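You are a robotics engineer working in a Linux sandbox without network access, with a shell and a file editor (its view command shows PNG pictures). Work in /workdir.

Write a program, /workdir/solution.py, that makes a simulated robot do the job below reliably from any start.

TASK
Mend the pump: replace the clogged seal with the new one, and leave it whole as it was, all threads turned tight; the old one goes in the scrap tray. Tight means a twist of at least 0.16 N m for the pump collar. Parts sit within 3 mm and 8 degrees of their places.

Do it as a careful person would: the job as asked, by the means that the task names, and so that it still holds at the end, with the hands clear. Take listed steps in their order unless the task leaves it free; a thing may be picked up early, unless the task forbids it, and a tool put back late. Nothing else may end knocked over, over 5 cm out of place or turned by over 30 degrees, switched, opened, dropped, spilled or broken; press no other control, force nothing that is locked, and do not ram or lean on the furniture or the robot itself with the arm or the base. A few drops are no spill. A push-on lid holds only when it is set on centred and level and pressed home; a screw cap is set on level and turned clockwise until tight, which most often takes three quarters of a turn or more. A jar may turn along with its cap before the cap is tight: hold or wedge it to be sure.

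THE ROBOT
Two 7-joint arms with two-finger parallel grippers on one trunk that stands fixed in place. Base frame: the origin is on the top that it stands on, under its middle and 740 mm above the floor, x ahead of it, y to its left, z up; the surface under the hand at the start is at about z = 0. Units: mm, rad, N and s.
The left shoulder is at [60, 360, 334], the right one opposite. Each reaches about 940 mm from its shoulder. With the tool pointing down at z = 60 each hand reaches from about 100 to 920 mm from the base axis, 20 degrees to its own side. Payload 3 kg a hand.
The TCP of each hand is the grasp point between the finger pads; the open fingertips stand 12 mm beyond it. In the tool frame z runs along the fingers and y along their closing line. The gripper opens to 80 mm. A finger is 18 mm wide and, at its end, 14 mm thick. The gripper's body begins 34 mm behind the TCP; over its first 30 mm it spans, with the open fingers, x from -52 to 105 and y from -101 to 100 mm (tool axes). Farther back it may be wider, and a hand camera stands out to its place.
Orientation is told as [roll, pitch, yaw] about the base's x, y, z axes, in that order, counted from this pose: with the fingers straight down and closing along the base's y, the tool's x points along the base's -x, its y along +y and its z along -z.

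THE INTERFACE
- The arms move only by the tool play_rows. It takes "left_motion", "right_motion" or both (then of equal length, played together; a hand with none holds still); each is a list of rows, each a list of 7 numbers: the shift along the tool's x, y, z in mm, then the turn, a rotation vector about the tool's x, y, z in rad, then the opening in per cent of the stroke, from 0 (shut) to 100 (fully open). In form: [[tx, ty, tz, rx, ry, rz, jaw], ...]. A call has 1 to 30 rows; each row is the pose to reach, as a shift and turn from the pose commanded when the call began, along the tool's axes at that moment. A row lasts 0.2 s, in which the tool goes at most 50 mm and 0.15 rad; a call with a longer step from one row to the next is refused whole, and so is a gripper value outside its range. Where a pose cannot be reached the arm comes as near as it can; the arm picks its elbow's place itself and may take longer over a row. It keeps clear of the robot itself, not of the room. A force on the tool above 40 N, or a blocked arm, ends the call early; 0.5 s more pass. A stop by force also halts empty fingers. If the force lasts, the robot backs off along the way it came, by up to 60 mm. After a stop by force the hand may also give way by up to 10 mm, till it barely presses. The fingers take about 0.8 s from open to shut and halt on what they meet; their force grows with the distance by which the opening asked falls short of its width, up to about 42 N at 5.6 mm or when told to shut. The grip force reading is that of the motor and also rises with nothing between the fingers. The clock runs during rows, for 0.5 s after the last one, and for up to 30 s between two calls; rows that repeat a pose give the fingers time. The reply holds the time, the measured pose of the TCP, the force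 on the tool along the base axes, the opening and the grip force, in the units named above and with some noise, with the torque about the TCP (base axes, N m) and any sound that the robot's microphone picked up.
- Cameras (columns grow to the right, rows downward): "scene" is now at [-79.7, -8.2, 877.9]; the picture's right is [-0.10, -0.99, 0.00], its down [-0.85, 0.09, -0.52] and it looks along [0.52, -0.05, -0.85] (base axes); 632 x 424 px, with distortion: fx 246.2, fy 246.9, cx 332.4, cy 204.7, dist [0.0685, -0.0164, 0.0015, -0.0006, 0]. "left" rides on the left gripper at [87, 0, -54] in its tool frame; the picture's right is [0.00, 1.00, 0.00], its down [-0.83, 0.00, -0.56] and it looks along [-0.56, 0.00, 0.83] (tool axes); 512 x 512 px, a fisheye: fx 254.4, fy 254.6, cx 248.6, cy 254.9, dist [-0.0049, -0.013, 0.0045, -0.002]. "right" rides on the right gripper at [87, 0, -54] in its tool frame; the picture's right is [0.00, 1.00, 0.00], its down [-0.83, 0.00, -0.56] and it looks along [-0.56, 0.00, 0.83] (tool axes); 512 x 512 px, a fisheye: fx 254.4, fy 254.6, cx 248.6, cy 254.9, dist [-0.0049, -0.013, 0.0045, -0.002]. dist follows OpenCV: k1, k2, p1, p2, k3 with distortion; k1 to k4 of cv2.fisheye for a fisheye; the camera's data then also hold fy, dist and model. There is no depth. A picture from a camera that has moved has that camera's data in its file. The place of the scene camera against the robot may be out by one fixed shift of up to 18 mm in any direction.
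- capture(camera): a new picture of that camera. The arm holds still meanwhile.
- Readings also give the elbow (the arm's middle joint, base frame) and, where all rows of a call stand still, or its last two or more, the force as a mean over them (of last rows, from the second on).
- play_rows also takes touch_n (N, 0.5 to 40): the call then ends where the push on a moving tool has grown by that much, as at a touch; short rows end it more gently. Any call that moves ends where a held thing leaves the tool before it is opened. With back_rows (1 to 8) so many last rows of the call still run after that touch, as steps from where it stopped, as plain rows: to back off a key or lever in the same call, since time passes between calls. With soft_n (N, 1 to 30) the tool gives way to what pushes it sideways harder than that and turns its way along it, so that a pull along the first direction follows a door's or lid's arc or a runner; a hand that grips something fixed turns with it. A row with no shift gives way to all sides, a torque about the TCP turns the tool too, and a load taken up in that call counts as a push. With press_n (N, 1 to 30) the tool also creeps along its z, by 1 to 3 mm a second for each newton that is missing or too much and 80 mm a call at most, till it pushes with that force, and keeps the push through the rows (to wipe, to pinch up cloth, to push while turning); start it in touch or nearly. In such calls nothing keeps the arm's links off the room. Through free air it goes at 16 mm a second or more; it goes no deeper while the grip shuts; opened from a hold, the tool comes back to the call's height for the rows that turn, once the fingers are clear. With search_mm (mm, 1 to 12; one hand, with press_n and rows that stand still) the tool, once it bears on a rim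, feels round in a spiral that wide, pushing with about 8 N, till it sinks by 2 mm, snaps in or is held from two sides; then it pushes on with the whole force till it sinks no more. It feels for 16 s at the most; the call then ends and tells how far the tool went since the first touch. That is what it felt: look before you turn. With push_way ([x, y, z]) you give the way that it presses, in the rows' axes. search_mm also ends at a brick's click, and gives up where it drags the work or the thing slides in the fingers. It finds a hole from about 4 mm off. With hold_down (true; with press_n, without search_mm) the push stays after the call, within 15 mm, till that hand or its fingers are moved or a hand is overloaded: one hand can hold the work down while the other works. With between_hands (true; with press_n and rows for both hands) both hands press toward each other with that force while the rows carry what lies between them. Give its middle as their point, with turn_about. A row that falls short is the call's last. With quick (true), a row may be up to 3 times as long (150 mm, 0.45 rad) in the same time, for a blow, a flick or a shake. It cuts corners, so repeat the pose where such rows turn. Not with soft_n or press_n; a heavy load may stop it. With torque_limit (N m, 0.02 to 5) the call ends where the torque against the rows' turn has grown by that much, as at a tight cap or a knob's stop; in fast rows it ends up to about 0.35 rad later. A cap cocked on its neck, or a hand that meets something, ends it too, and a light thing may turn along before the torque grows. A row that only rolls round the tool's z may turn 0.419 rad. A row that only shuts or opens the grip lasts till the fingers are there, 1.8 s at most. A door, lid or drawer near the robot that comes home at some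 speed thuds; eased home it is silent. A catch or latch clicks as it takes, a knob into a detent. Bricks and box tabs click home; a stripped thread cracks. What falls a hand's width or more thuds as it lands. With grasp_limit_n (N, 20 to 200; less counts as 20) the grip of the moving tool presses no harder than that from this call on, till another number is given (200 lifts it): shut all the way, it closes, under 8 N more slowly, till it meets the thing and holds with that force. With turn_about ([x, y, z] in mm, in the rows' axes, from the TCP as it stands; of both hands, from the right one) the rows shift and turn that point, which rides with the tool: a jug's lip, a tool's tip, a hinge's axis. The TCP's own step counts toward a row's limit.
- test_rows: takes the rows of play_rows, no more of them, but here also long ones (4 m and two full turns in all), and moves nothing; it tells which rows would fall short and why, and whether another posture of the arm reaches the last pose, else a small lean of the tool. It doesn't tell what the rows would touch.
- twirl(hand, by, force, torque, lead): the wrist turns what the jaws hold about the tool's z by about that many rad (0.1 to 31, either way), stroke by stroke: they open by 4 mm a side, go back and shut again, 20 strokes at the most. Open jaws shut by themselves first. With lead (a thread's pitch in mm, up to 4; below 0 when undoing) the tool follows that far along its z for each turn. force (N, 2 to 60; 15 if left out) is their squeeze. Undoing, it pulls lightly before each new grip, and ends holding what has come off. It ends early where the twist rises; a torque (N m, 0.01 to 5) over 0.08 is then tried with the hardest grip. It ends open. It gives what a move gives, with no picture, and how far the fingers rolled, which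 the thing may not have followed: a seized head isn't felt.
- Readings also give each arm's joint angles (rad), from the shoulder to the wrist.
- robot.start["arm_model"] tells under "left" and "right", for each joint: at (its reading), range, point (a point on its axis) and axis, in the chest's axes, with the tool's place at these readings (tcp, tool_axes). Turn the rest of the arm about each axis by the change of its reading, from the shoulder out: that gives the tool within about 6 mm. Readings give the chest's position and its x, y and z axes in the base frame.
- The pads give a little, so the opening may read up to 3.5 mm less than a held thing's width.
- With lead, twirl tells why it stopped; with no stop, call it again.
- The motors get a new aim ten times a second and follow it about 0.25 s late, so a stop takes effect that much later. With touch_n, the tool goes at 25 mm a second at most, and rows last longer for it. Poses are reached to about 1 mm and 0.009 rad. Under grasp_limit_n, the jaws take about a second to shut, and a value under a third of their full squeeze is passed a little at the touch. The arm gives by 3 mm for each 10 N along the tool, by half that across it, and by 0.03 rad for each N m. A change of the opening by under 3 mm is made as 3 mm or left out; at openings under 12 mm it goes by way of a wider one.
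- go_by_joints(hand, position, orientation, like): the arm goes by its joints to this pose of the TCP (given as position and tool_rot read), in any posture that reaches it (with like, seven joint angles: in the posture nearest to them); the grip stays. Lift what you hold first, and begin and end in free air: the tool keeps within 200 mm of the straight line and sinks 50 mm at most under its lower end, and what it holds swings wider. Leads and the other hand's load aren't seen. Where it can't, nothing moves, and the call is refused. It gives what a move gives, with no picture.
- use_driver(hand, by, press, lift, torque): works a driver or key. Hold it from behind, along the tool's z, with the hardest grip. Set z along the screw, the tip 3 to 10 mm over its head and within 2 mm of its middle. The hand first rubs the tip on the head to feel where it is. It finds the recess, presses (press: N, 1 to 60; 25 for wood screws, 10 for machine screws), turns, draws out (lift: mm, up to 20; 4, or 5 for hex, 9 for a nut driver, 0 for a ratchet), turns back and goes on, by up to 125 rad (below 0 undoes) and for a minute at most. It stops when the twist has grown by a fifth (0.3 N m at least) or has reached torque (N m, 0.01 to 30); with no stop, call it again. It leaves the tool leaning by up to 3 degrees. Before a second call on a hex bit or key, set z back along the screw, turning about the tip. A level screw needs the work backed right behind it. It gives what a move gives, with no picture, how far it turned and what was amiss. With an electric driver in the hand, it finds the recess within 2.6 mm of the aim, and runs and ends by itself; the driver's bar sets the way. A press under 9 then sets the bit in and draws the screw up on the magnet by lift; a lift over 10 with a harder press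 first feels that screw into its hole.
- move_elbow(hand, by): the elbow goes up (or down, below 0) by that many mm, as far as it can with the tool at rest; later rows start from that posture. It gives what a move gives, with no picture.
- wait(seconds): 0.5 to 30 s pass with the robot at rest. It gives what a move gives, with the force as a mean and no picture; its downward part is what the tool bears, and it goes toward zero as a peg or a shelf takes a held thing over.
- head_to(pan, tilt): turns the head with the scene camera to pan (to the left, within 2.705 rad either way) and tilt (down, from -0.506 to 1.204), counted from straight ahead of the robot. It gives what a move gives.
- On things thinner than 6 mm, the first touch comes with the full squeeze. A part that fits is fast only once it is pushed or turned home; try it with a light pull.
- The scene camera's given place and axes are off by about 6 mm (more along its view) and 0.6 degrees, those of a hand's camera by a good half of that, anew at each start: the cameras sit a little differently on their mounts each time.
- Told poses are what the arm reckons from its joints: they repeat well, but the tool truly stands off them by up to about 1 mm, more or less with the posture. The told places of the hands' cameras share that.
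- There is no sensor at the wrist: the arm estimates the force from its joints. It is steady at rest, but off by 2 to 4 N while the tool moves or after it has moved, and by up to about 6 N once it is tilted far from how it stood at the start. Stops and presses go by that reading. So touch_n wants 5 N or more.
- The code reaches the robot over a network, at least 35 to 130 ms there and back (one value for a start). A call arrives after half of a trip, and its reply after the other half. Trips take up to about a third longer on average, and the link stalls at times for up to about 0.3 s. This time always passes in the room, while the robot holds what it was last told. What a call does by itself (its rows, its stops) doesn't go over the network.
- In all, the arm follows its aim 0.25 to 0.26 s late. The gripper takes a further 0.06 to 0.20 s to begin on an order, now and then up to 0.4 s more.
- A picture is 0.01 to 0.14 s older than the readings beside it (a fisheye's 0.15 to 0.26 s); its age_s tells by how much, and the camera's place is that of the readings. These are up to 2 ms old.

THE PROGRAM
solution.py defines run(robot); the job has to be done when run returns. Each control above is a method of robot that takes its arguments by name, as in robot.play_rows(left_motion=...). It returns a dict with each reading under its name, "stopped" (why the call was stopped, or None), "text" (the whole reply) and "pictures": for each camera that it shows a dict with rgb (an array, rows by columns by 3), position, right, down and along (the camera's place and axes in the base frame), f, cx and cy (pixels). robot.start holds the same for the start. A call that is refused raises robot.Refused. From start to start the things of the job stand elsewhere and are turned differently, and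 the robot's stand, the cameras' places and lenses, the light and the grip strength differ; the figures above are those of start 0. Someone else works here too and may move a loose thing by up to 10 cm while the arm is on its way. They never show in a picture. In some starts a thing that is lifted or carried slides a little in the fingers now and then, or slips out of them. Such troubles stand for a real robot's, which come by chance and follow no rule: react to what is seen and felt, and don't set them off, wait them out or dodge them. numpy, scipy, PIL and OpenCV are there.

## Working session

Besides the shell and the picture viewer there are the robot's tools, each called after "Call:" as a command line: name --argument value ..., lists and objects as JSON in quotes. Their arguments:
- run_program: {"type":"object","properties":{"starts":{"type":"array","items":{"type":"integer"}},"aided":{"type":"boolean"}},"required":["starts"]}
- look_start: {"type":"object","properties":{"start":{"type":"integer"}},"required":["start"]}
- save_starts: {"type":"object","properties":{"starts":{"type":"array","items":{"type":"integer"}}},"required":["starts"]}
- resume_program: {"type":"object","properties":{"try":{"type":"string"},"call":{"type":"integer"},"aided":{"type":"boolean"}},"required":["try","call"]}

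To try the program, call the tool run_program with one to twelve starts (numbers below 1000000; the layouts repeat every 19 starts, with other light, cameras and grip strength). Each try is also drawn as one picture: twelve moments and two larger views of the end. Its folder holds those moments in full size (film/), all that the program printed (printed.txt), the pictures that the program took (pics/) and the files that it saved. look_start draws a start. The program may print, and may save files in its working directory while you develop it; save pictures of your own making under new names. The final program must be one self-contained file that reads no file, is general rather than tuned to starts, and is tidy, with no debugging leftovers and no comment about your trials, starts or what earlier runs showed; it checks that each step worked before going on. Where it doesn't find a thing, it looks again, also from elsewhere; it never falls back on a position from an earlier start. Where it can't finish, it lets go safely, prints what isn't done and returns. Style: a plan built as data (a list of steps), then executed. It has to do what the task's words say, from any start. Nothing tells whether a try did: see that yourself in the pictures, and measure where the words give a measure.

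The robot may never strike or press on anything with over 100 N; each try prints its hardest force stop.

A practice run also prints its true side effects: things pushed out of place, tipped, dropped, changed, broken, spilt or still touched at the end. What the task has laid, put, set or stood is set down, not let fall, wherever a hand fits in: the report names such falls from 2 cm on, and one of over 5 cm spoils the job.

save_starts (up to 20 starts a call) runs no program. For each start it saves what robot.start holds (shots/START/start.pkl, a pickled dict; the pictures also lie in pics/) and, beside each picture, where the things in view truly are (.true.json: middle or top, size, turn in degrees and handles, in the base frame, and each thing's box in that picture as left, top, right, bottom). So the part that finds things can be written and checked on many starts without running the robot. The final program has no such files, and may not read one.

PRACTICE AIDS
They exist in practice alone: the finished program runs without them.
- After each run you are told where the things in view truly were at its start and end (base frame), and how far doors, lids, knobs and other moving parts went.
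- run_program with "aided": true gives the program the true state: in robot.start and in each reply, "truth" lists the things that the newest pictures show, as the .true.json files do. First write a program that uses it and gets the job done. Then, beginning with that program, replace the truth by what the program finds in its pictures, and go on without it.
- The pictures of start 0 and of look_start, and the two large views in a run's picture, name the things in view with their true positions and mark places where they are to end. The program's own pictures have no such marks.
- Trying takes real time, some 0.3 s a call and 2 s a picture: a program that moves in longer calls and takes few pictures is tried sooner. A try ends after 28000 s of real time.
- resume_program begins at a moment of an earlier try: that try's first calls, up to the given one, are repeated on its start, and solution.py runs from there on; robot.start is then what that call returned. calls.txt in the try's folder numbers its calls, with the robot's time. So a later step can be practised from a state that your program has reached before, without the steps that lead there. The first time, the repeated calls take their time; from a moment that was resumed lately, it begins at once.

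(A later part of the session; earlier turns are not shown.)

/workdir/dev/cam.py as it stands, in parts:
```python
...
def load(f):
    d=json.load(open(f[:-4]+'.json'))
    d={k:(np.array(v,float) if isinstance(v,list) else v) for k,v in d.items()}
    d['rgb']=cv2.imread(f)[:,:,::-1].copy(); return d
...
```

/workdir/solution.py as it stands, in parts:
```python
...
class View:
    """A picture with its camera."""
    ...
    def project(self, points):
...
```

```bash
cd /workdir; cat > dev/endcheck.py <<'E'
# For each try: crops of the pump from the last hand pictures that look at it from close by.
import sys,glob,json,cv2,numpy as np,re
sys.path.insert(0,'/workdir')
import solution as S
J={0:(120,100),1:(170,50),2:(170,100),3:(170,150),4:(70,150),5:(170,150),6:(120,200),7:(120,100),8:(170,50),9:(120,100),10:(170,-50),11:(120,100),12:(170,50),13:(170,150),14:(120,100),15:(170,100),16:(170,150),17:(120,100),18:(170,150)}
rows=[]
for d in sorted(glob.glob('/workdir/runs/'+sys.argv[1])):
    st=int(d.split('start')[-1]); p=np.array([*J[st%19],128.]); row=[]
    for f in sorted(glob.glob(d+'/pics/*.json')):
        if 'scene' in f or '000_' in f: continue
        c=json.load(open(f)); pos=np.array(c['position'])
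        if np.linalg.norm(pos-p)>200 or pos[2]<215: continue
        c['rgb']=cv2.imread(f[:-4]+'png'); v=S.View(c); u=v.project(p[None])[0]
        if not(60<u[0]<450 and 40<u[1]<400): continue
        r=int(254*48/np.linalg.norm(pos-p)); im=cv2.getRectSubPix(c['rgb'],(2*r,2*r),(float(u[0]),float(u[1])))
        im=cv2.resize(im,(170,170),interpolation=cv2.INTER_CUBIC); cv2.putText(im,'%d %s'%(st,f.split('/')[-1][:3]),(2,12),0,0.45,(0,255,255),1); row.append(im)
    row=row[-9:]; rows.append(np.hstack([np.zeros((170,170,3),np.uint8)]*(9-len(row))+row))
for i in range(0,len(rows),6): cv2.imwrite('/workdir/tmp/end%d.png'%(i//6),np.vstack(rows[i:i+6]))
E
python3 dev/endcheck.py '046*'
```

```text
(no output)
```

View /workdir/tmp/end0.png

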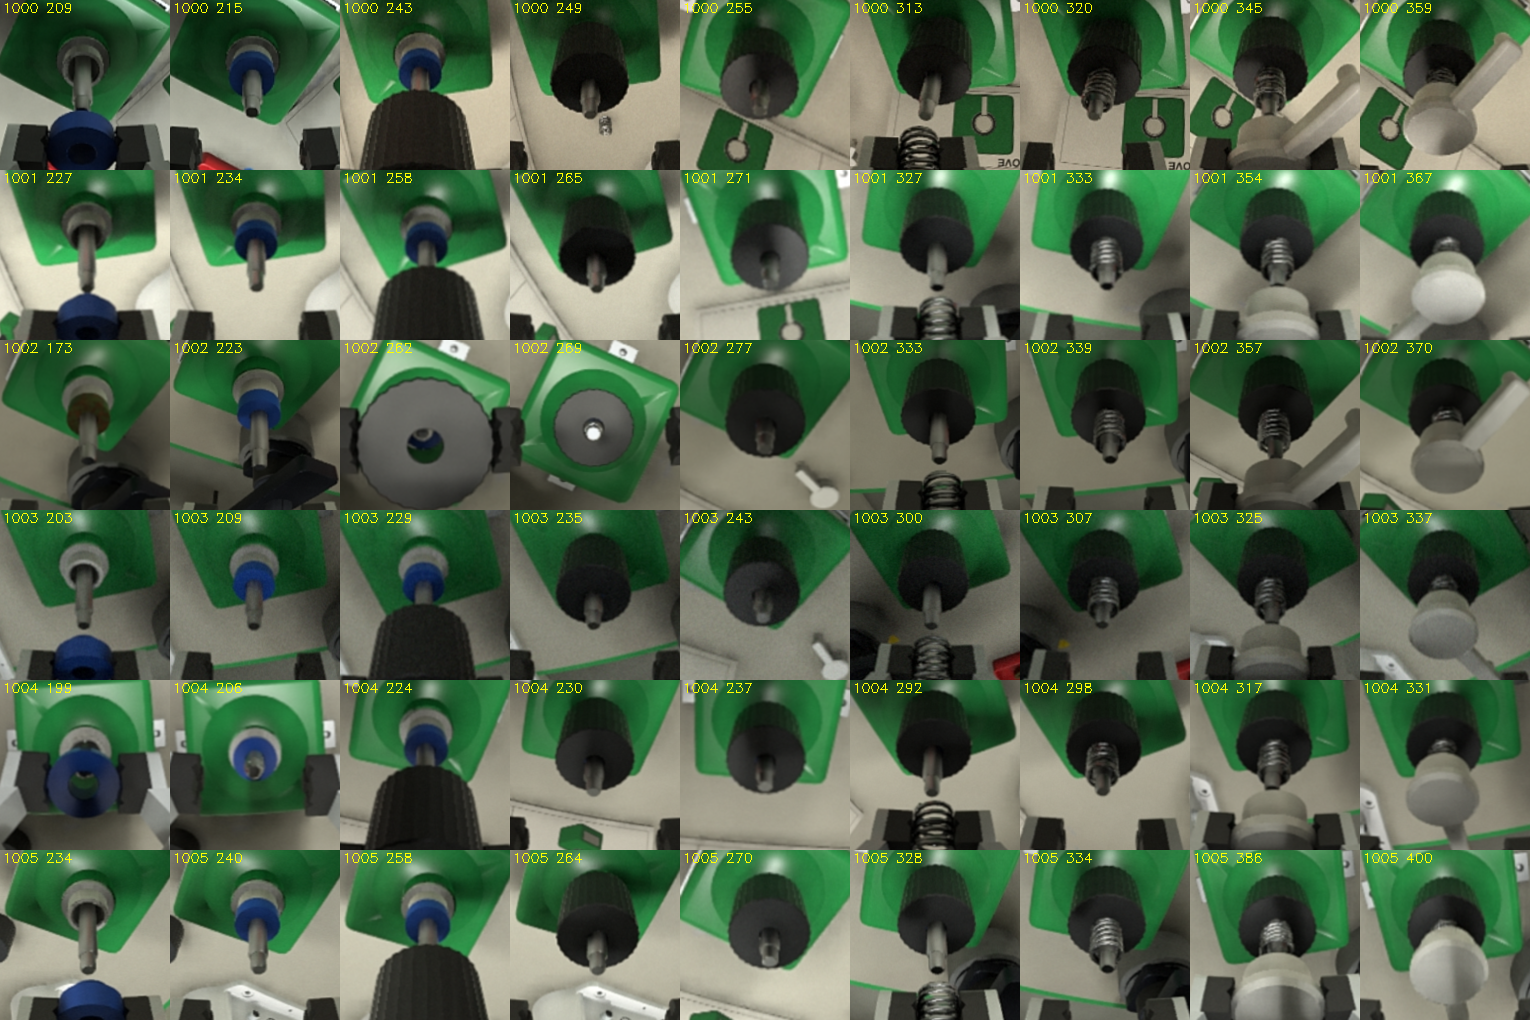

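View /workdir/tmp/end1.png

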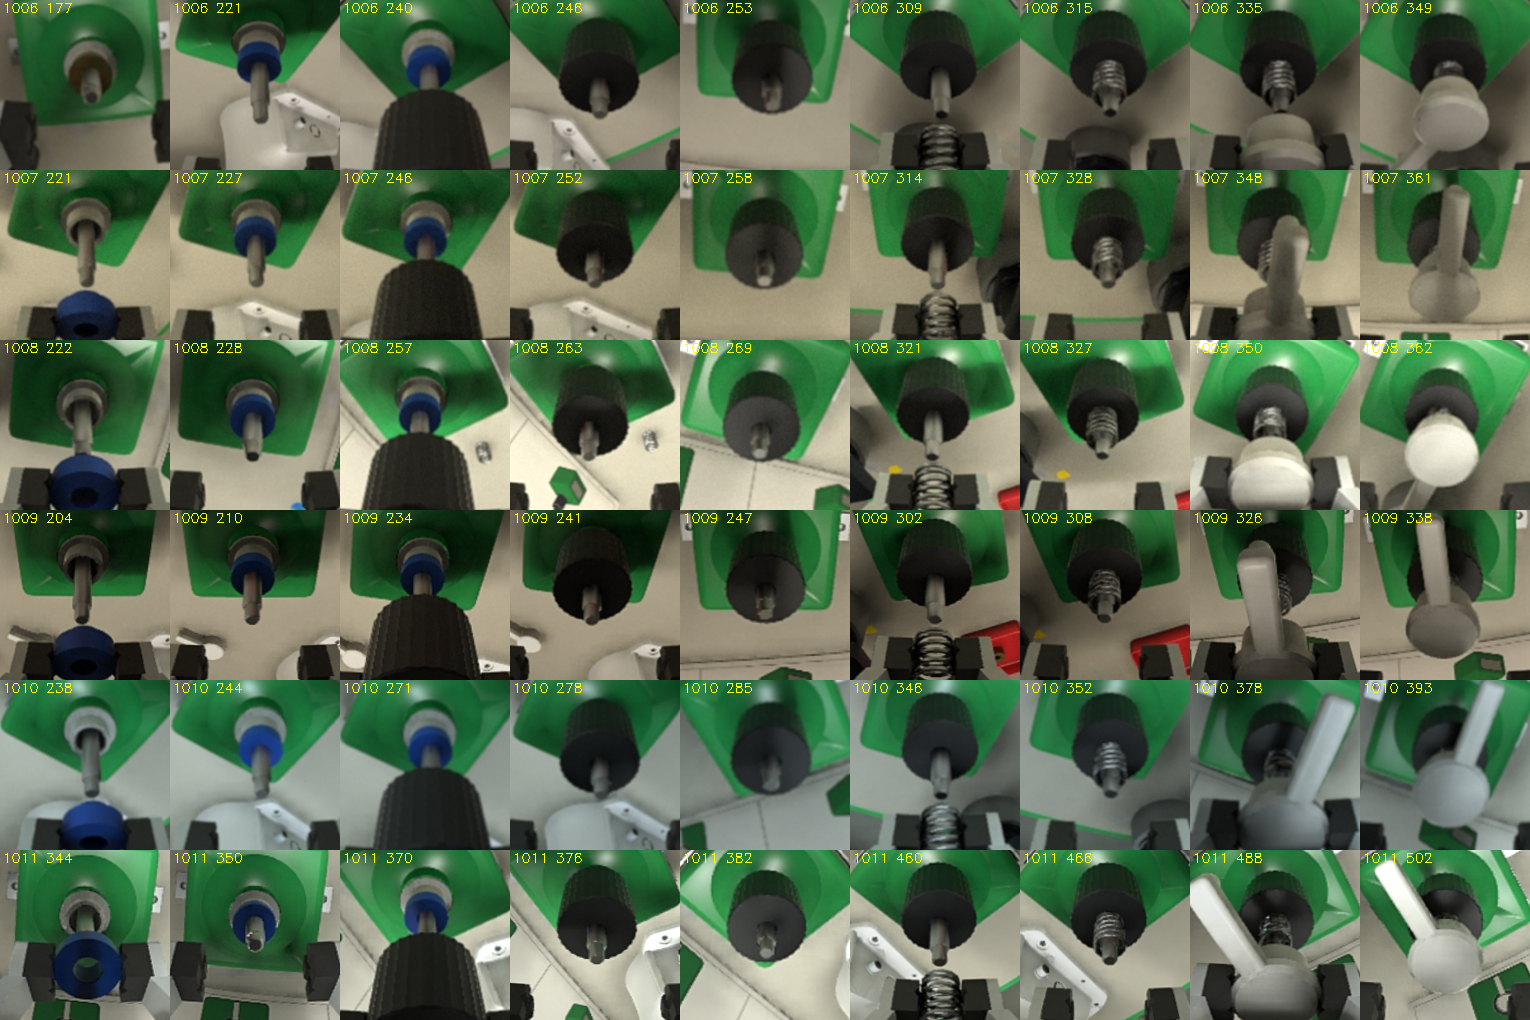

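Call:
run_program --starts '[1012,1013,1014,1015,1016,1017,1018,1019,1020,1021,1022,1023]' --aided false

```text
start 1012: the program ran to its end; ended at 539 s after 320 calls; force stops 0; side effects: none; picture: runs/047_start1012/film.png
truly, at the start (base frame, mm): new seal middle [179.0, -12.0, 8.0], turned 19.0 degrees; pump collar middle [170.0, 150.0, 100.0], turned -90.0 degrees; pump head middle [152.0, 150.0, 154.0], turned -90.0 degrees; scrap tray top [138.0, -142.0, 4.0], turned -21.0 degrees; pump leaflet middle [447.0, 143.0, 133.0], turned -107.0 degrees
truly, at the end (base frame, mm): pump plunger middle [170.0, 150.0, 105.0], turned -90.0 degrees; new seal middle [170.0, 150.0, 109.0], turned 39.0 degrees; pump spring middle [171.0, 150.0, 131.0], turned 22.0 degrees; pump collar middle [170.0, 150.0, 100.0], turned -61.0 degrees; pump head middle [152.0, 150.0, 154.0], turned -90.0 degrees; clogged seal middle [136.0, -142.0, 12.0], turned 91.0 degrees; scrap tray top [138.0, -142.0, 4.0], turned -21.0 degrees
look over the table: done
find the pump: done
pull the head off: done
set the head aside: done
set the spring aside: done
unscrew the collar: done
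set the collar aside: done
put the clogged seal in the scrap tray: done
fit the new seal: done
set the collar on: done
turn the collar tight: done
put the spring back: done
press the head on: done
check the spout: done
take the hands clear: done
The pump is mended.

start 1013: the program ran to its end; ended at 666 s after 428 calls; force stops 0; side effects: none; picture: runs/047_start1013/film.png
truly, at the start (base frame, mm): new seal middle [140.0, -11.0, 8.0], turned 129.0 degrees; pump collar middle [120.0, 200.0, 100.0], turned -90.0 degrees; pump head middle [102.0, 200.0, 154.0], turned -90.0 degrees; scrap tray top [150.0, -120.0, 4.0], turned -90.0 degrees; pump leaflet middle [324.0, 182.0, 133.0], turned -94.0 degrees; green paint jug middle [120.0, 200.0, 46.0], turned -90.0 degrees
truly, at the end (base frame, mm): new seal middle [120.0, 200.0, 109.0], turned 133.0 degrees; pump collar middle [120.0, 200.0, 100.0], turned -30.0 degrees; pump head middle [103.0, 199.0, 154.0], turned -89.0 degrees; clogged seal middle [154.0, -121.0, 12.0], turned 100.0 degrees; scrap tray top [150.0, -120.0, 4.0], turned -90.0 degrees
look over the table: done
find the pump: done
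pull the head off: done
set the head aside: done
set the spring aside: done
unscrew the collar: done
set the collar aside: done
put the clogged seal in the scrap tray: done
fit the new seal: done
set the collar on: done
turn the collar tight: done
put the spring back: done
press the head on: done
check the spout: done
take the hands clear: done
The pump is mended.

start 1014: the program ran to its end; ended at 623 s after 366 calls; force stops 0; side effects: none; picture: runs/047_start1014/film.png
truly, at the start (base frame, mm): new seal middle [179.0, -22.0, 8.0], turned 64.0 degrees; pump collar middle [120.0, 100.0, 100.0], turned -90.0 degrees; pump head middle [102.0, 100.0, 154.0], turned -90.0 degrees; scrap tray top [85.0, -124.0, 4.0], turned 78.0 degrees; pump leaflet middle [332.0, 55.0, 133.0], turned -93.0 degrees
truly, at the end (base frame, mm): new seal middle [120.0, 100.0, 109.0], turned 129.0 degrees; pump collar middle [120.0, 100.0, 100.0], turned -140.0 degrees; pump head middle [102.0, 99.0, 154.0], turned -90.0 degrees; clogged seal middle [86.0, -122.0, 12.0], turned -2.0 degrees; scrap tray top [85.0, -124.0, 4.0], turned 78.0 degrees
look over the table: done
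find the pump: done
pull the head off: done
set the head aside: done
set the spring aside: done
unscrew the collar: done
set the collar aside: done
put the clogged seal in the scrap tray: done
fit the new seal: done
set the collar on: done
turn the collar tight: done
put the spring back: done
press the head on: done
check the spout: done
take the hands clear: done
The pump is mended.

start 1015: the program ran to its end; ended at 532 s after 310 calls; force stops 0; side effects: none; picture: runs/047_start1015/film.png
truly, at the start (base frame, mm): new seal middle [236.0, -75.0, 8.0], turned 51.0 degrees; pump collar middle [170.0, 50.0, 100.0], turned -90.0 degrees; pump head middle [152.0, 50.0, 154.0], turned -90.0 degrees; scrap tray top [200.0, -270.0, 4.0], turned -90.0 degrees; pump leaflet middle [480.0, -49.0, 133.0], turned -89.0 degrees; scrap tray middle [200.0, -270.0, 13.0], turned -90.0 degrees
truly, at the end (base frame, mm): pump barrel middle [170.0, 50.0, 64.0], turned -90.0 degrees; pump plunger middle [170.0, 50.0, 105.0], turned -88.0 degrees; new seal middle [170.0, 50.0, 109.0], turned 53.0 degrees; pump collar middle [170.0, 50.0, 100.0], turned -124.0 degrees; pump head middle [152.0, 50.0, 153.0], turned -90.0 degrees; clogged seal middle [205.0, -270.0, 12.0], turned -14.0 degrees; scrap tray top [200.0, -270.0, 4.0], turned -90.0 degrees
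look over the table: done
find the pump: done
pull the head off: done
set the head aside: done
set the spring aside: done
unscrew the collar: done
set the collar aside: done
put the clogged seal in the scrap tray: done
fit the new seal: done
set the collar on: done
turn the collar tight: done
put the spring back: done
press the head on: done
check the spout: done
take the hands clear: done
The pump is mended.

start 1016: the program ran to its end; ended at 752 s after 438 calls; force stops 0; side effects: none; picture: runs/047_start1016/film.png
truly, at the start (base frame, mm): new seal middle [5.0, 99.0, 8.0], turned -95.0 degrees; pump collar middle [120.0, 100.0, 100.0], turned -90.0 degrees; pump head middle [102.0, 100.0, 154.0], turned -90.0 degrees; scrap tray top [197.0, -54.0, 4.0], turned -76.0 degrees; pump leaflet middle [388.0, 140.0, 133.0], turned -84.0 degrees
truly, at the end (base frame, mm): pump collar middle [120.0, 100.0, 100.0], turned -170.0 degrees; pump head middle [102.0, 100.0, 154.0], turned -92.0 degrees; clogged seal middle [201.0, -55.0, 12.0], turned -120.0 degrees; scrap tray top [197.0, -54.0, 4.0], turned -76.0 degrees
look over the table: done
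find the pump: done
pull the head off: done
set the head aside: done
set the spring aside: done
unscrew the collar: done
set the collar aside: done
put the clogged seal in the scrap tray: done
fit the new seal: the new seal has been moved
fit the new seal: done
set the collar on: done
turn the collar tight: done
put the spring back: done
press the head on: done
check the spout: the spout did not point as before
check the spout: done
take the hands clear: done
The pump is mended.

start 1017: the program ran to its end; ended at 502 s after 308 calls; force stops 0; side effects: none; picture: runs/047_start1017/film.png
truly, at the start (base frame, mm): new seal middle [69.0, -179.0, 8.0], turned -144.0 degrees; pump collar middle [170.0, -50.0, 100.0], turned -90.0 degrees; pump head middle [152.0, -50.0, 154.0], turned -90.0 degrees; scrap tray top [233.0, -218.0, 4.0], turned 75.0 degrees; pump leaflet middle [451.0, -108.0, 133.0], turned -104.0 degrees; scrap tray middle [233.0, -218.0, 13.0], turned 75.0 degrees
truly, at the end (base frame, mm): pump spring middle [169.0, -50.0, 131.0], turned -59.0 degrees; pump collar middle [170.0, -50.0, 100.0], turned -45.0 degrees; pump head middle [153.0, -50.0, 154.0], turned -91.0 degrees; clogged seal middle [231.0, -220.0, 12.0], turned -89.0 degrees; scrap tray top [233.0, -218.0, 4.0], turned 75.0 degrees
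look over the table: done
find the pump: done
pull the head off: done
set the head aside: done
set the spring aside: done
unscrew the collar: done
set the collar aside: done
put the clogged seal in the scrap tray: done
fit the new seal: done
set the collar on: done
turn the collar tight: done
put the spring back: done
press the head on: done
check the spout: done
take the hands clear: done
The pump is mended.

start 1018: the program ran to its end; ended at 527 s after 316 calls; force stops 0; side effects: none; picture: runs/047_start1018/film.png
truly, at the start (base frame, mm): new seal middle [211.0, 0.0, 8.0], turned 14.0 degrees; pump collar middle [120.0, 100.0, 100.0], turned -90.0 degrees; pump head middle [102.0, 100.0, 154.0], turned -90.0 degrees; scrap tray top [181.0, -115.0, 4.0], turned -170.0 degrees; pump leaflet middle [434.0, 90.0, 133.0], turned -89.0 degrees; scrap tray middle [181.0, -115.0, 13.0], turned -170.0 degrees
truly, at the end (base frame, mm): new seal middle [120.0, 100.0, 109.0], turned 30.0 degrees; pump collar middle [120.0, 100.0, 100.0], turned -127.0 degrees; pump head middle [102.0, 100.0, 154.0], turned -90.0 degrees; clogged seal middle [180.0, -117.0, 12.0], turned 55.0 degrees; scrap tray top [181.0, -115.0, 4.0], turned -170.0 degrees
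look over the table: done
find the pump: done
pull the head off: done
set the head aside: done
set the spring aside: done
unscrew the collar: done
set the collar aside: done
put the clogged seal in the scrap tray: done
fit the new seal: done
set the collar on: done
turn the collar tight: done
put the spring back: done
press the head on: done
check the spout: done
take the hands clear: done
The pump is mended.

start 1019: the program ran to its end; ended at 524 s after 321 calls; force stops 0; side effects: none; picture: runs/047_start1019/film.png
truly, at the start (base frame, mm): new seal middle [63.0, -135.0, 8.0], turned 4.0 degrees; pump collar middle [170.0, 50.0, 100.0], turned -90.0 degrees; pump head middle [152.0, 50.0, 154.0], turned -90.0 degrees; scrap tray top [233.0, -177.0, 4.0], turned -98.0 degrees; pump leaflet middle [384.0, 154.0, 133.0], turned -101.0 degrees; green paint jug middle [170.0, 50.0, 46.0], turned -90.0 degrees; scrap tray middle [233.0, -177.0, 13.0], turned -98.0 degrees
truly, at the end (base frame, mm): pump barrel middle [170.0, 50.0, 64.0], turned -90.0 degrees; pump plunger middle [169.0, 50.0, 105.0], turned -91.0 degrees; new seal middle [169.0, 50.0, 109.0], turned 7.0 degrees; pump spring middle [170.0, 50.0, 131.0], turned -66.0 degrees; pump collar middle [170.0, 50.0, 100.0], turned -57.0 degrees; pump head middle [152.0, 49.0, 154.0], turned -89.0 degrees; clogged seal middle [234.0, -177.0, 12.0], turned -115.0 degrees; scrap tray top [233.0, -177.0, 4.0], turned -98.0 degrees
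look over the table: done
find the pump: done
pull the head off: done
set the head aside: done
set the spring aside: done
unscrew the collar: done
set the collar aside: done
put the clogged seal in the scrap tray: done
fit the new seal: done
set the collar on: done
turn the collar tight: done
put the spring back: done
press the head on: done
check the spout: done
take the hands clear: done
The pump is mended.

start 1020: the program ran to its end; ended at 536 s after 324 calls; force stops 0; side effects: none; picture: runs/047_start1020/film.png
truly, at the start (base frame, mm): new seal middle [277.0, -65.0, 8.0], turned -136.0 degrees; pump collar middle [170.0, 150.0, 100.0], turned -90.0 degrees; pump head middle [152.0, 150.0, 154.0], turned -90.0 degrees; scrap tray top [163.0, -146.0, 4.0], turned -22.0 degrees; pump leaflet middle [388.0, 237.0, 133.0], turned -92.0 degrees
truly, at the end (base frame, mm): pump plunger middle [170.0, 150.0, 105.0], turned -91.0 degrees; new seal middle [170.0, 150.0, 109.0], turned -116.0 degrees; pump spring middle [170.0, 151.0, 131.0], turned -50.0 degrees; pump collar middle [170.0, 150.0, 100.0], turned -113.0 degrees; pump head middle [152.0, 150.0, 153.0], turned -89.0 degrees; clogged seal middle [166.0, -146.0, 12.0], turned 80.0 degrees; scrap tray top [163.0, -146.0, 4.0], turned -22.0 degrees; pump leaflet middle [388.0, 237.0, 133.0], turned -92.0 degrees
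look over the table: done
find the pump: done
pull the head off: done
set the head aside: done
set the spring aside: done
unscrew the collar: done
set the collar aside: done
put the clogged seal in the scrap tray: done
fit the new seal: done
set the collar on: done
turn the collar tight: done
put the spring back: done
press the head on: done
check the spout: done
take the hands clear: done
The pump is mended.

start 1021: the program ran to its end; ended at 558 s after 335 calls; force stops 0; side effects: none; picture: runs/047_start1021/film.png
truly, at the start (base frame, mm): new seal middle [166.0, -72.0, 8.0], turned -50.0 degrees; pump collar middle [120.0, 100.0, 100.0], turned -90.0 degrees; pump head middle [102.0, 100.0, 154.0], turned -90.0 degrees; scrap tray top [132.0, -172.0, 4.0], turned -21.0 degrees; pump leaflet middle [399.0, 36.0, 133.0], turned -97.0 degrees
truly, at the end (base frame, mm): new seal middle [120.0, 100.0, 109.0], turned -15.0 degrees; pump collar middle [120.0, 100.0, 100.0], turned -164.0 degrees; pump head middle [102.0, 101.0, 154.0], turned -93.0 degrees; clogged seal middle [135.0, -174.0, 12.0], turned 138.0 degrees; scrap tray top [132.0, -172.0, 4.0], turned -21.0 degrees
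look over the table: done
find the pump: done
pull the head off: done
set the head aside: done
set the spring aside: done
unscrew the collar: done
set the collar aside: done
put the clogged seal in the scrap tray: done
fit the new seal: done
set the collar on: the collar has been moved
set the collar on: done
turn the collar tight: done
put the spring back: done
press the head on: done
check the spout: done
take the hands clear: done
The pump is mended.

start 1022: the program ran to its end; ended at 512 s after 315 calls; force stops 0; side effects: none; picture: runs/047_start1022/film.png
truly, at the start (base frame, mm): new seal middle [246.0, -9.0, 8.0], turned -35.0 degrees; pump collar middle [170.0, 100.0, 100.0], turned -90.0 degrees; pump head middle [152.0, 100.0, 154.0], turned -90.0 degrees; scrap tray top [200.0, -220.0, 4.0], turned -90.0 degrees; pump leaflet middle [463.0, -10.0, 133.0], turned -77.0 degrees
truly, at the end (base frame, mm): new seal middle [170.0, 100.0, 109.0], turned -11.0 degrees; pump collar middle [170.0, 100.0, 100.0], turned 6.0 degrees; pump head middle [152.0, 99.0, 154.0], turned -90.0 degrees; clogged seal middle [199.0, -225.0, 12.0], turned 95.0 degrees; scrap tray top [200.0, -220.0, 4.0], turned -90.0 degrees
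look over the table: done
find the pump: done
pull the head off: done
set the head aside: done
set the spring aside: done
unscrew the collar: done
set the collar aside: done
put the clogged seal in the scrap tray: done
fit the new seal: done
set the collar on: done
turn the collar tight: done
put the spring back: done
press the head on: done
check the spout: done
take the hands clear: done
The pump is mended.

start 1023: the program ran to its end; ended at 543 s after 328 calls; force stops 0; side effects: none; picture: runs/047_start1023/film.png
truly, at the start (base frame, mm): new seal middle [108.0, -29.0, 8.0], turned 61.0 degrees; pump collar middle [170.0, 150.0, 100.0], turned -90.0 degrees; pump head middle [152.0, 150.0, 154.0], turned -90.0 degrees; scrap tray top [145.0, -147.0, 4.0], turned -19.0 degrees; pump leaflet middle [456.0, 84.0, 133.0], turned -90.0 degrees
truly, at the end (base frame, mm): pump plunger middle [170.0, 150.0, 105.0], turned -89.0 degrees; pump spring middle [170.0, 150.0, 131.0], turned -154.0 degrees; pump collar middle [170.0, 150.0, 100.0], turned -121.0 degrees; pump head middle [152.0, 151.0, 154.0], turned -95.0 degrees; clogged seal middle [146.0, -147.0, 12.0], turned 88.0 degrees; scrap tray top [145.0, -147.0, 4.0], turned -19.0 degrees
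look over the table: done
find the pump: done
pull the head off: done
set the head aside: done
set the spring aside: done
unscrew the collar: done
set the collar aside: done
put the clogged seal in the scrap tray: done
fit the new seal: done
set the collar on: done
turn the collar tight: done
put the spring back: done
press the head on: done
check the spout: done
take the hands clear: done
The pump is mended.
```

```bash
cd /workdir; python3 dev/endcheck.py '047*'; python3 - <<'E'
import cv2,glob,numpy as np
ims=[]
for d in sorted(glob.glob('/workdir/runs/04[67]_*')):
    im=cv2.imread(sorted(glob.glob(d+'/film/*.png'))[-1]); h,w=im.shape[:2]
    im=cv2.resize(im,(380,255),interpolation=cv2.INTER_AREA); cv2.putText(im,d[-4:],(150,16),0,0.55,(0,255,255),2); ims.append(im)
cv2.imwrite('/workdir/tmp/ends_all.png',np.vstack([np.hstack(ims[i:i+4]) for i in range(0,24,4)]))
E
```

```text
(no output)
```

View /workdir/tmp/end0.png

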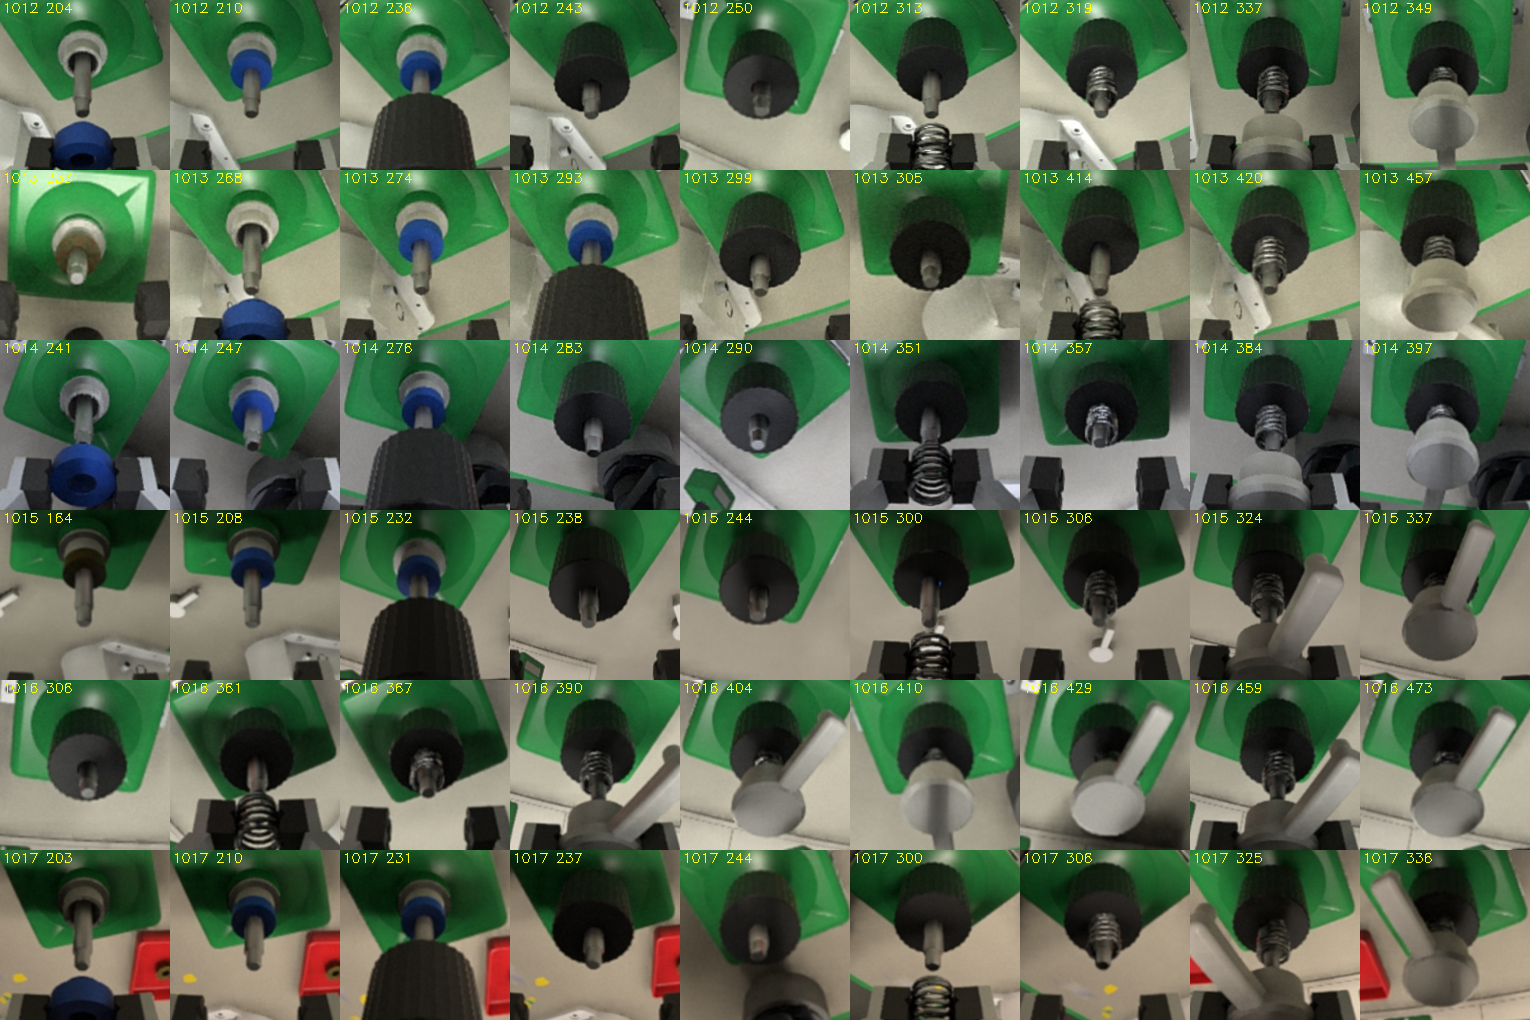

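View /workdir/tmp/end1.png

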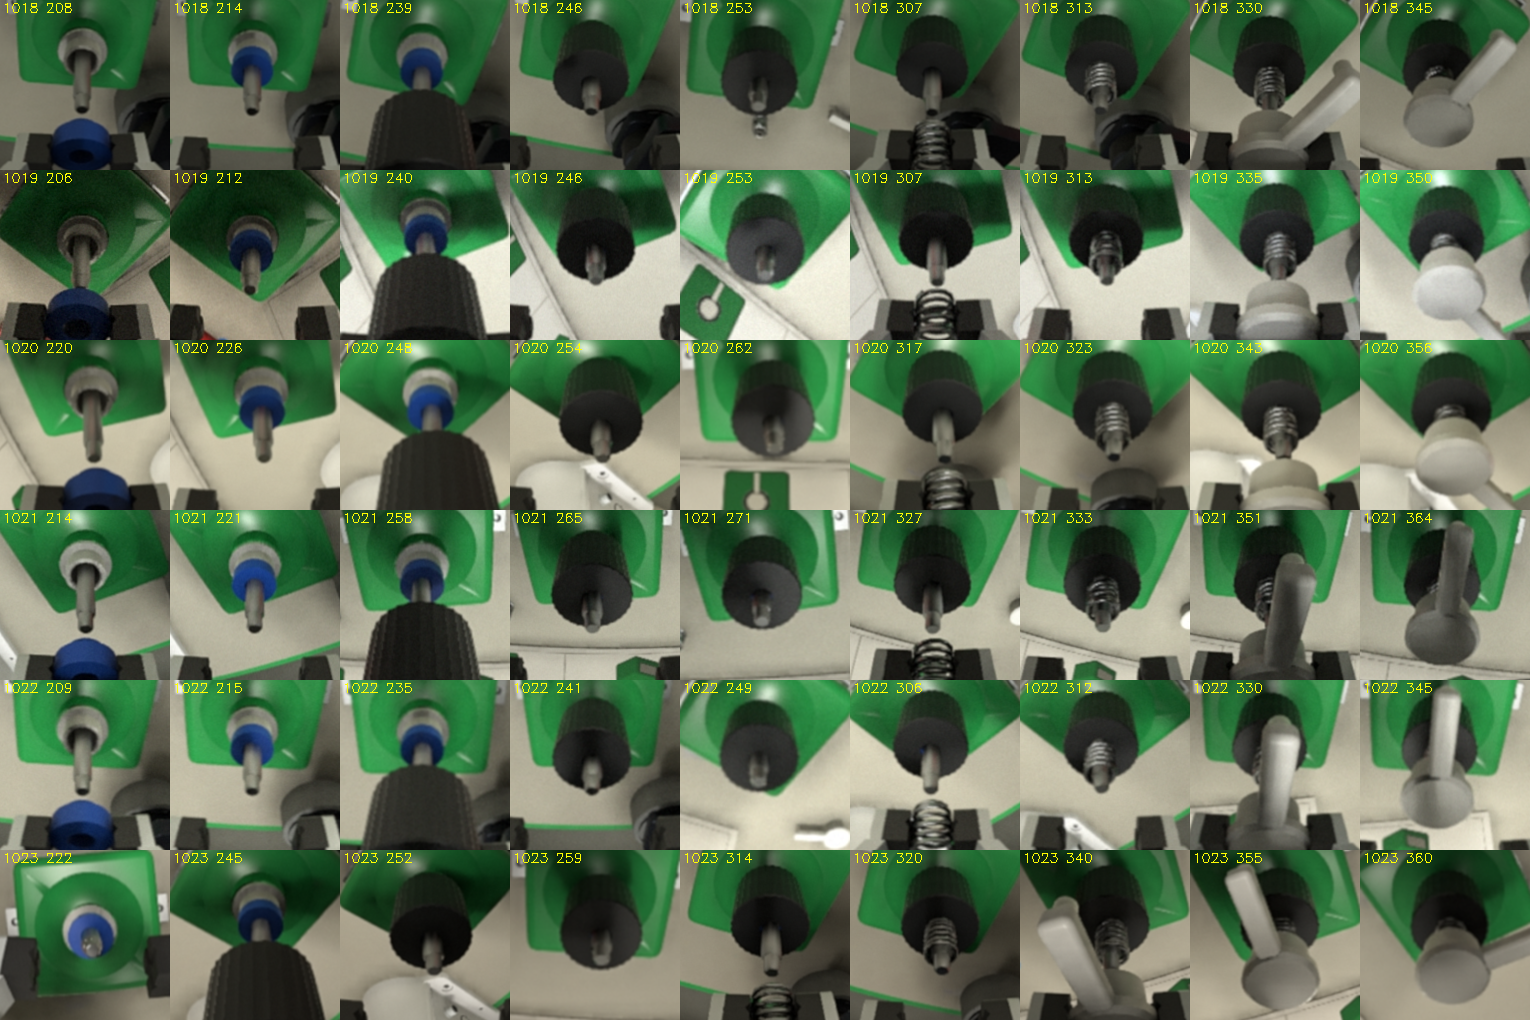

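View /workdir/tmp/ends_all.png

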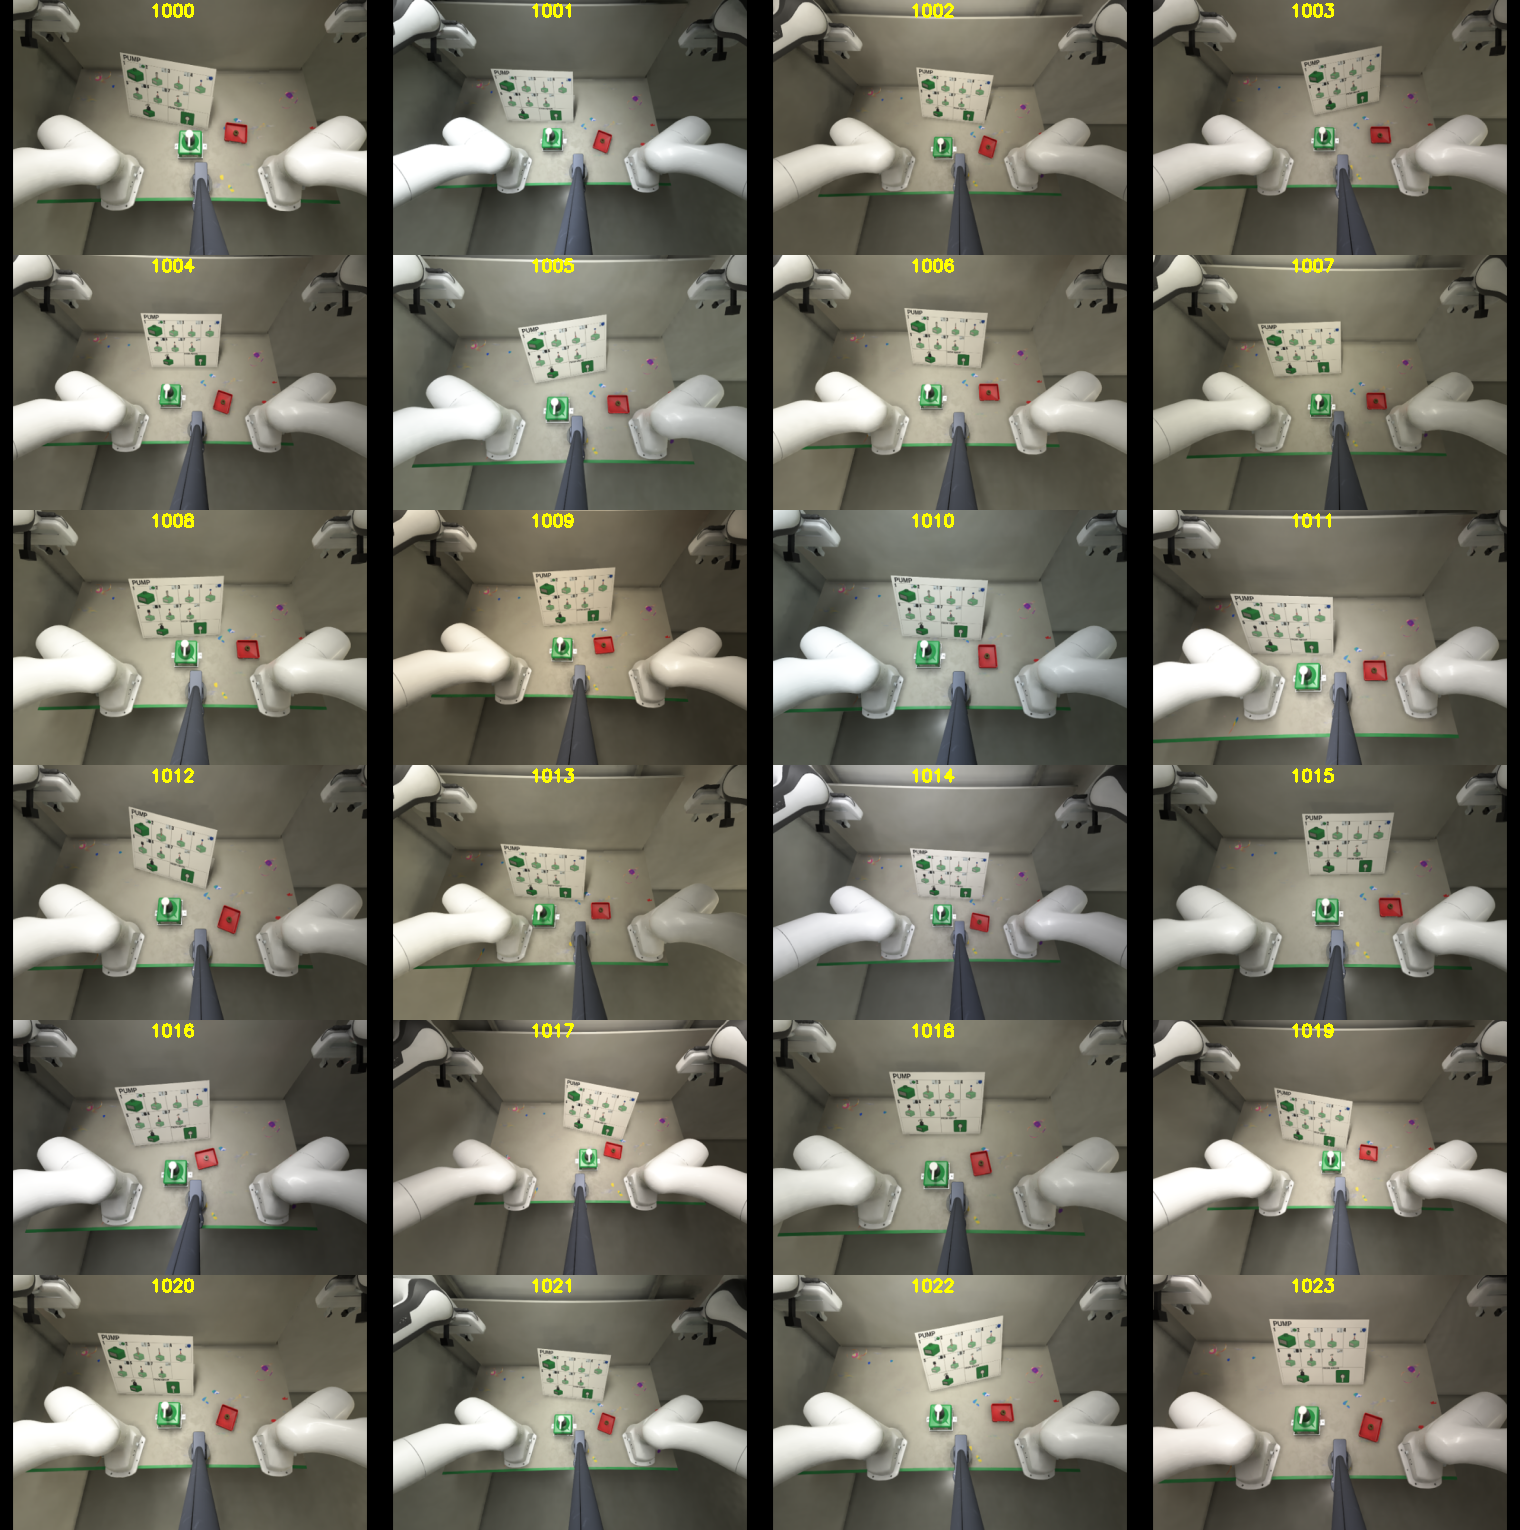

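```bash
cd /workdir; sed 's/row=row\[-9:\]/row=row[-14:-5]/' dev/endcheck.py > tmp/ec2.py; python3 tmp/ec2.py '047_start1016'; 
for d in runs/044*; do echo -n "$(basename $d): "; grep -B12 "turn the collar tight: done" $d/log.txt | grep spin | tail -3 | sed -E 's/.*spin (-?[0-9.]+) of (-?[0-9.]+) (\w+) \[[^]]*\] (\[[^]]*\]).*/\1 \3 \4/' | tr '\n' ';'; echo; done; diff <(sed -n '/def tighten/,/# the end/p' runs/044_start402/solution.py) <(sed -n '/def tighten/,/# the end/p' solution.py) && echo "tighten unchanged"; cmp solution.py runs/047_start1023/solution.py && echo same
```

```text
044_start402: -2.90 False [0.01, -0.21, 0.02];-0.03 False [-0.15, -0.23, -0.07];-0.01 False [-0.1, -0.24, 0.09];
044_start403: 
044_start404: -2.87 False [-0.02, 0.02, -0.13];-0.15 False [0.05, 0.01, 0.1];-0.16 False [0.03, 0.02, 0.07];
044_start405: -0.14 False [0.24, -0.04, -0.33];-0.10 False [0.37, -0.06, 0.0];-0.00 False [0.17, 0.03, 0.06];
044_start406: -2.84 False [0.06, 0.07, 0.36];-0.03 False [-0.11, -0.09, 0.1];-0.01 False [-0.1, -0.05, 0.08];
044_start407: -2.87 False [0.12, -0.12, 0.06];-0.07 False [0.11, -0.23, -0.11];-0.07 False [0.12, 0.07, -0.13];
044_start408: -3.06 False [0.19, -0.1, 0.13];-0.03 False [0.09, -0.08, 0.09];-0.00 False [0.14, -0.06, 0.12];
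044_start409: -2.89 False [-0.12, 0.05, -0.12];-0.11 False [-0.24, -0.11, 0.13];-0.13 False [-0.3, -0.29, -0.11];
044_start410: -2.83 False [-0.07, 0.12, -0.29];-0.04 False [-0.11, 0.05, 0.01];-0.10 False [-0.03, 0.06, 0.0];
044_start411: -3.03 False [-0.06, -0.23, 0.12];-0.02 False [0.01, -0.07, 0.07];-0.00 False [0.1, 0.04, 0.02];
044_start412: -2.86 False [-0.05, 0.02, -0.03];-0.04 False [-0.07, 0.03, 0.06];-0.01 False [-0.14, -0.1, -0.07];
044_start413: -2.88 False [-0.05, -0.35, -0.11];-0.03 False [0.07, 0.16, -0.04];-0.02 False [0.18, 0.08, -0.22];
tighten unchanged
same
```

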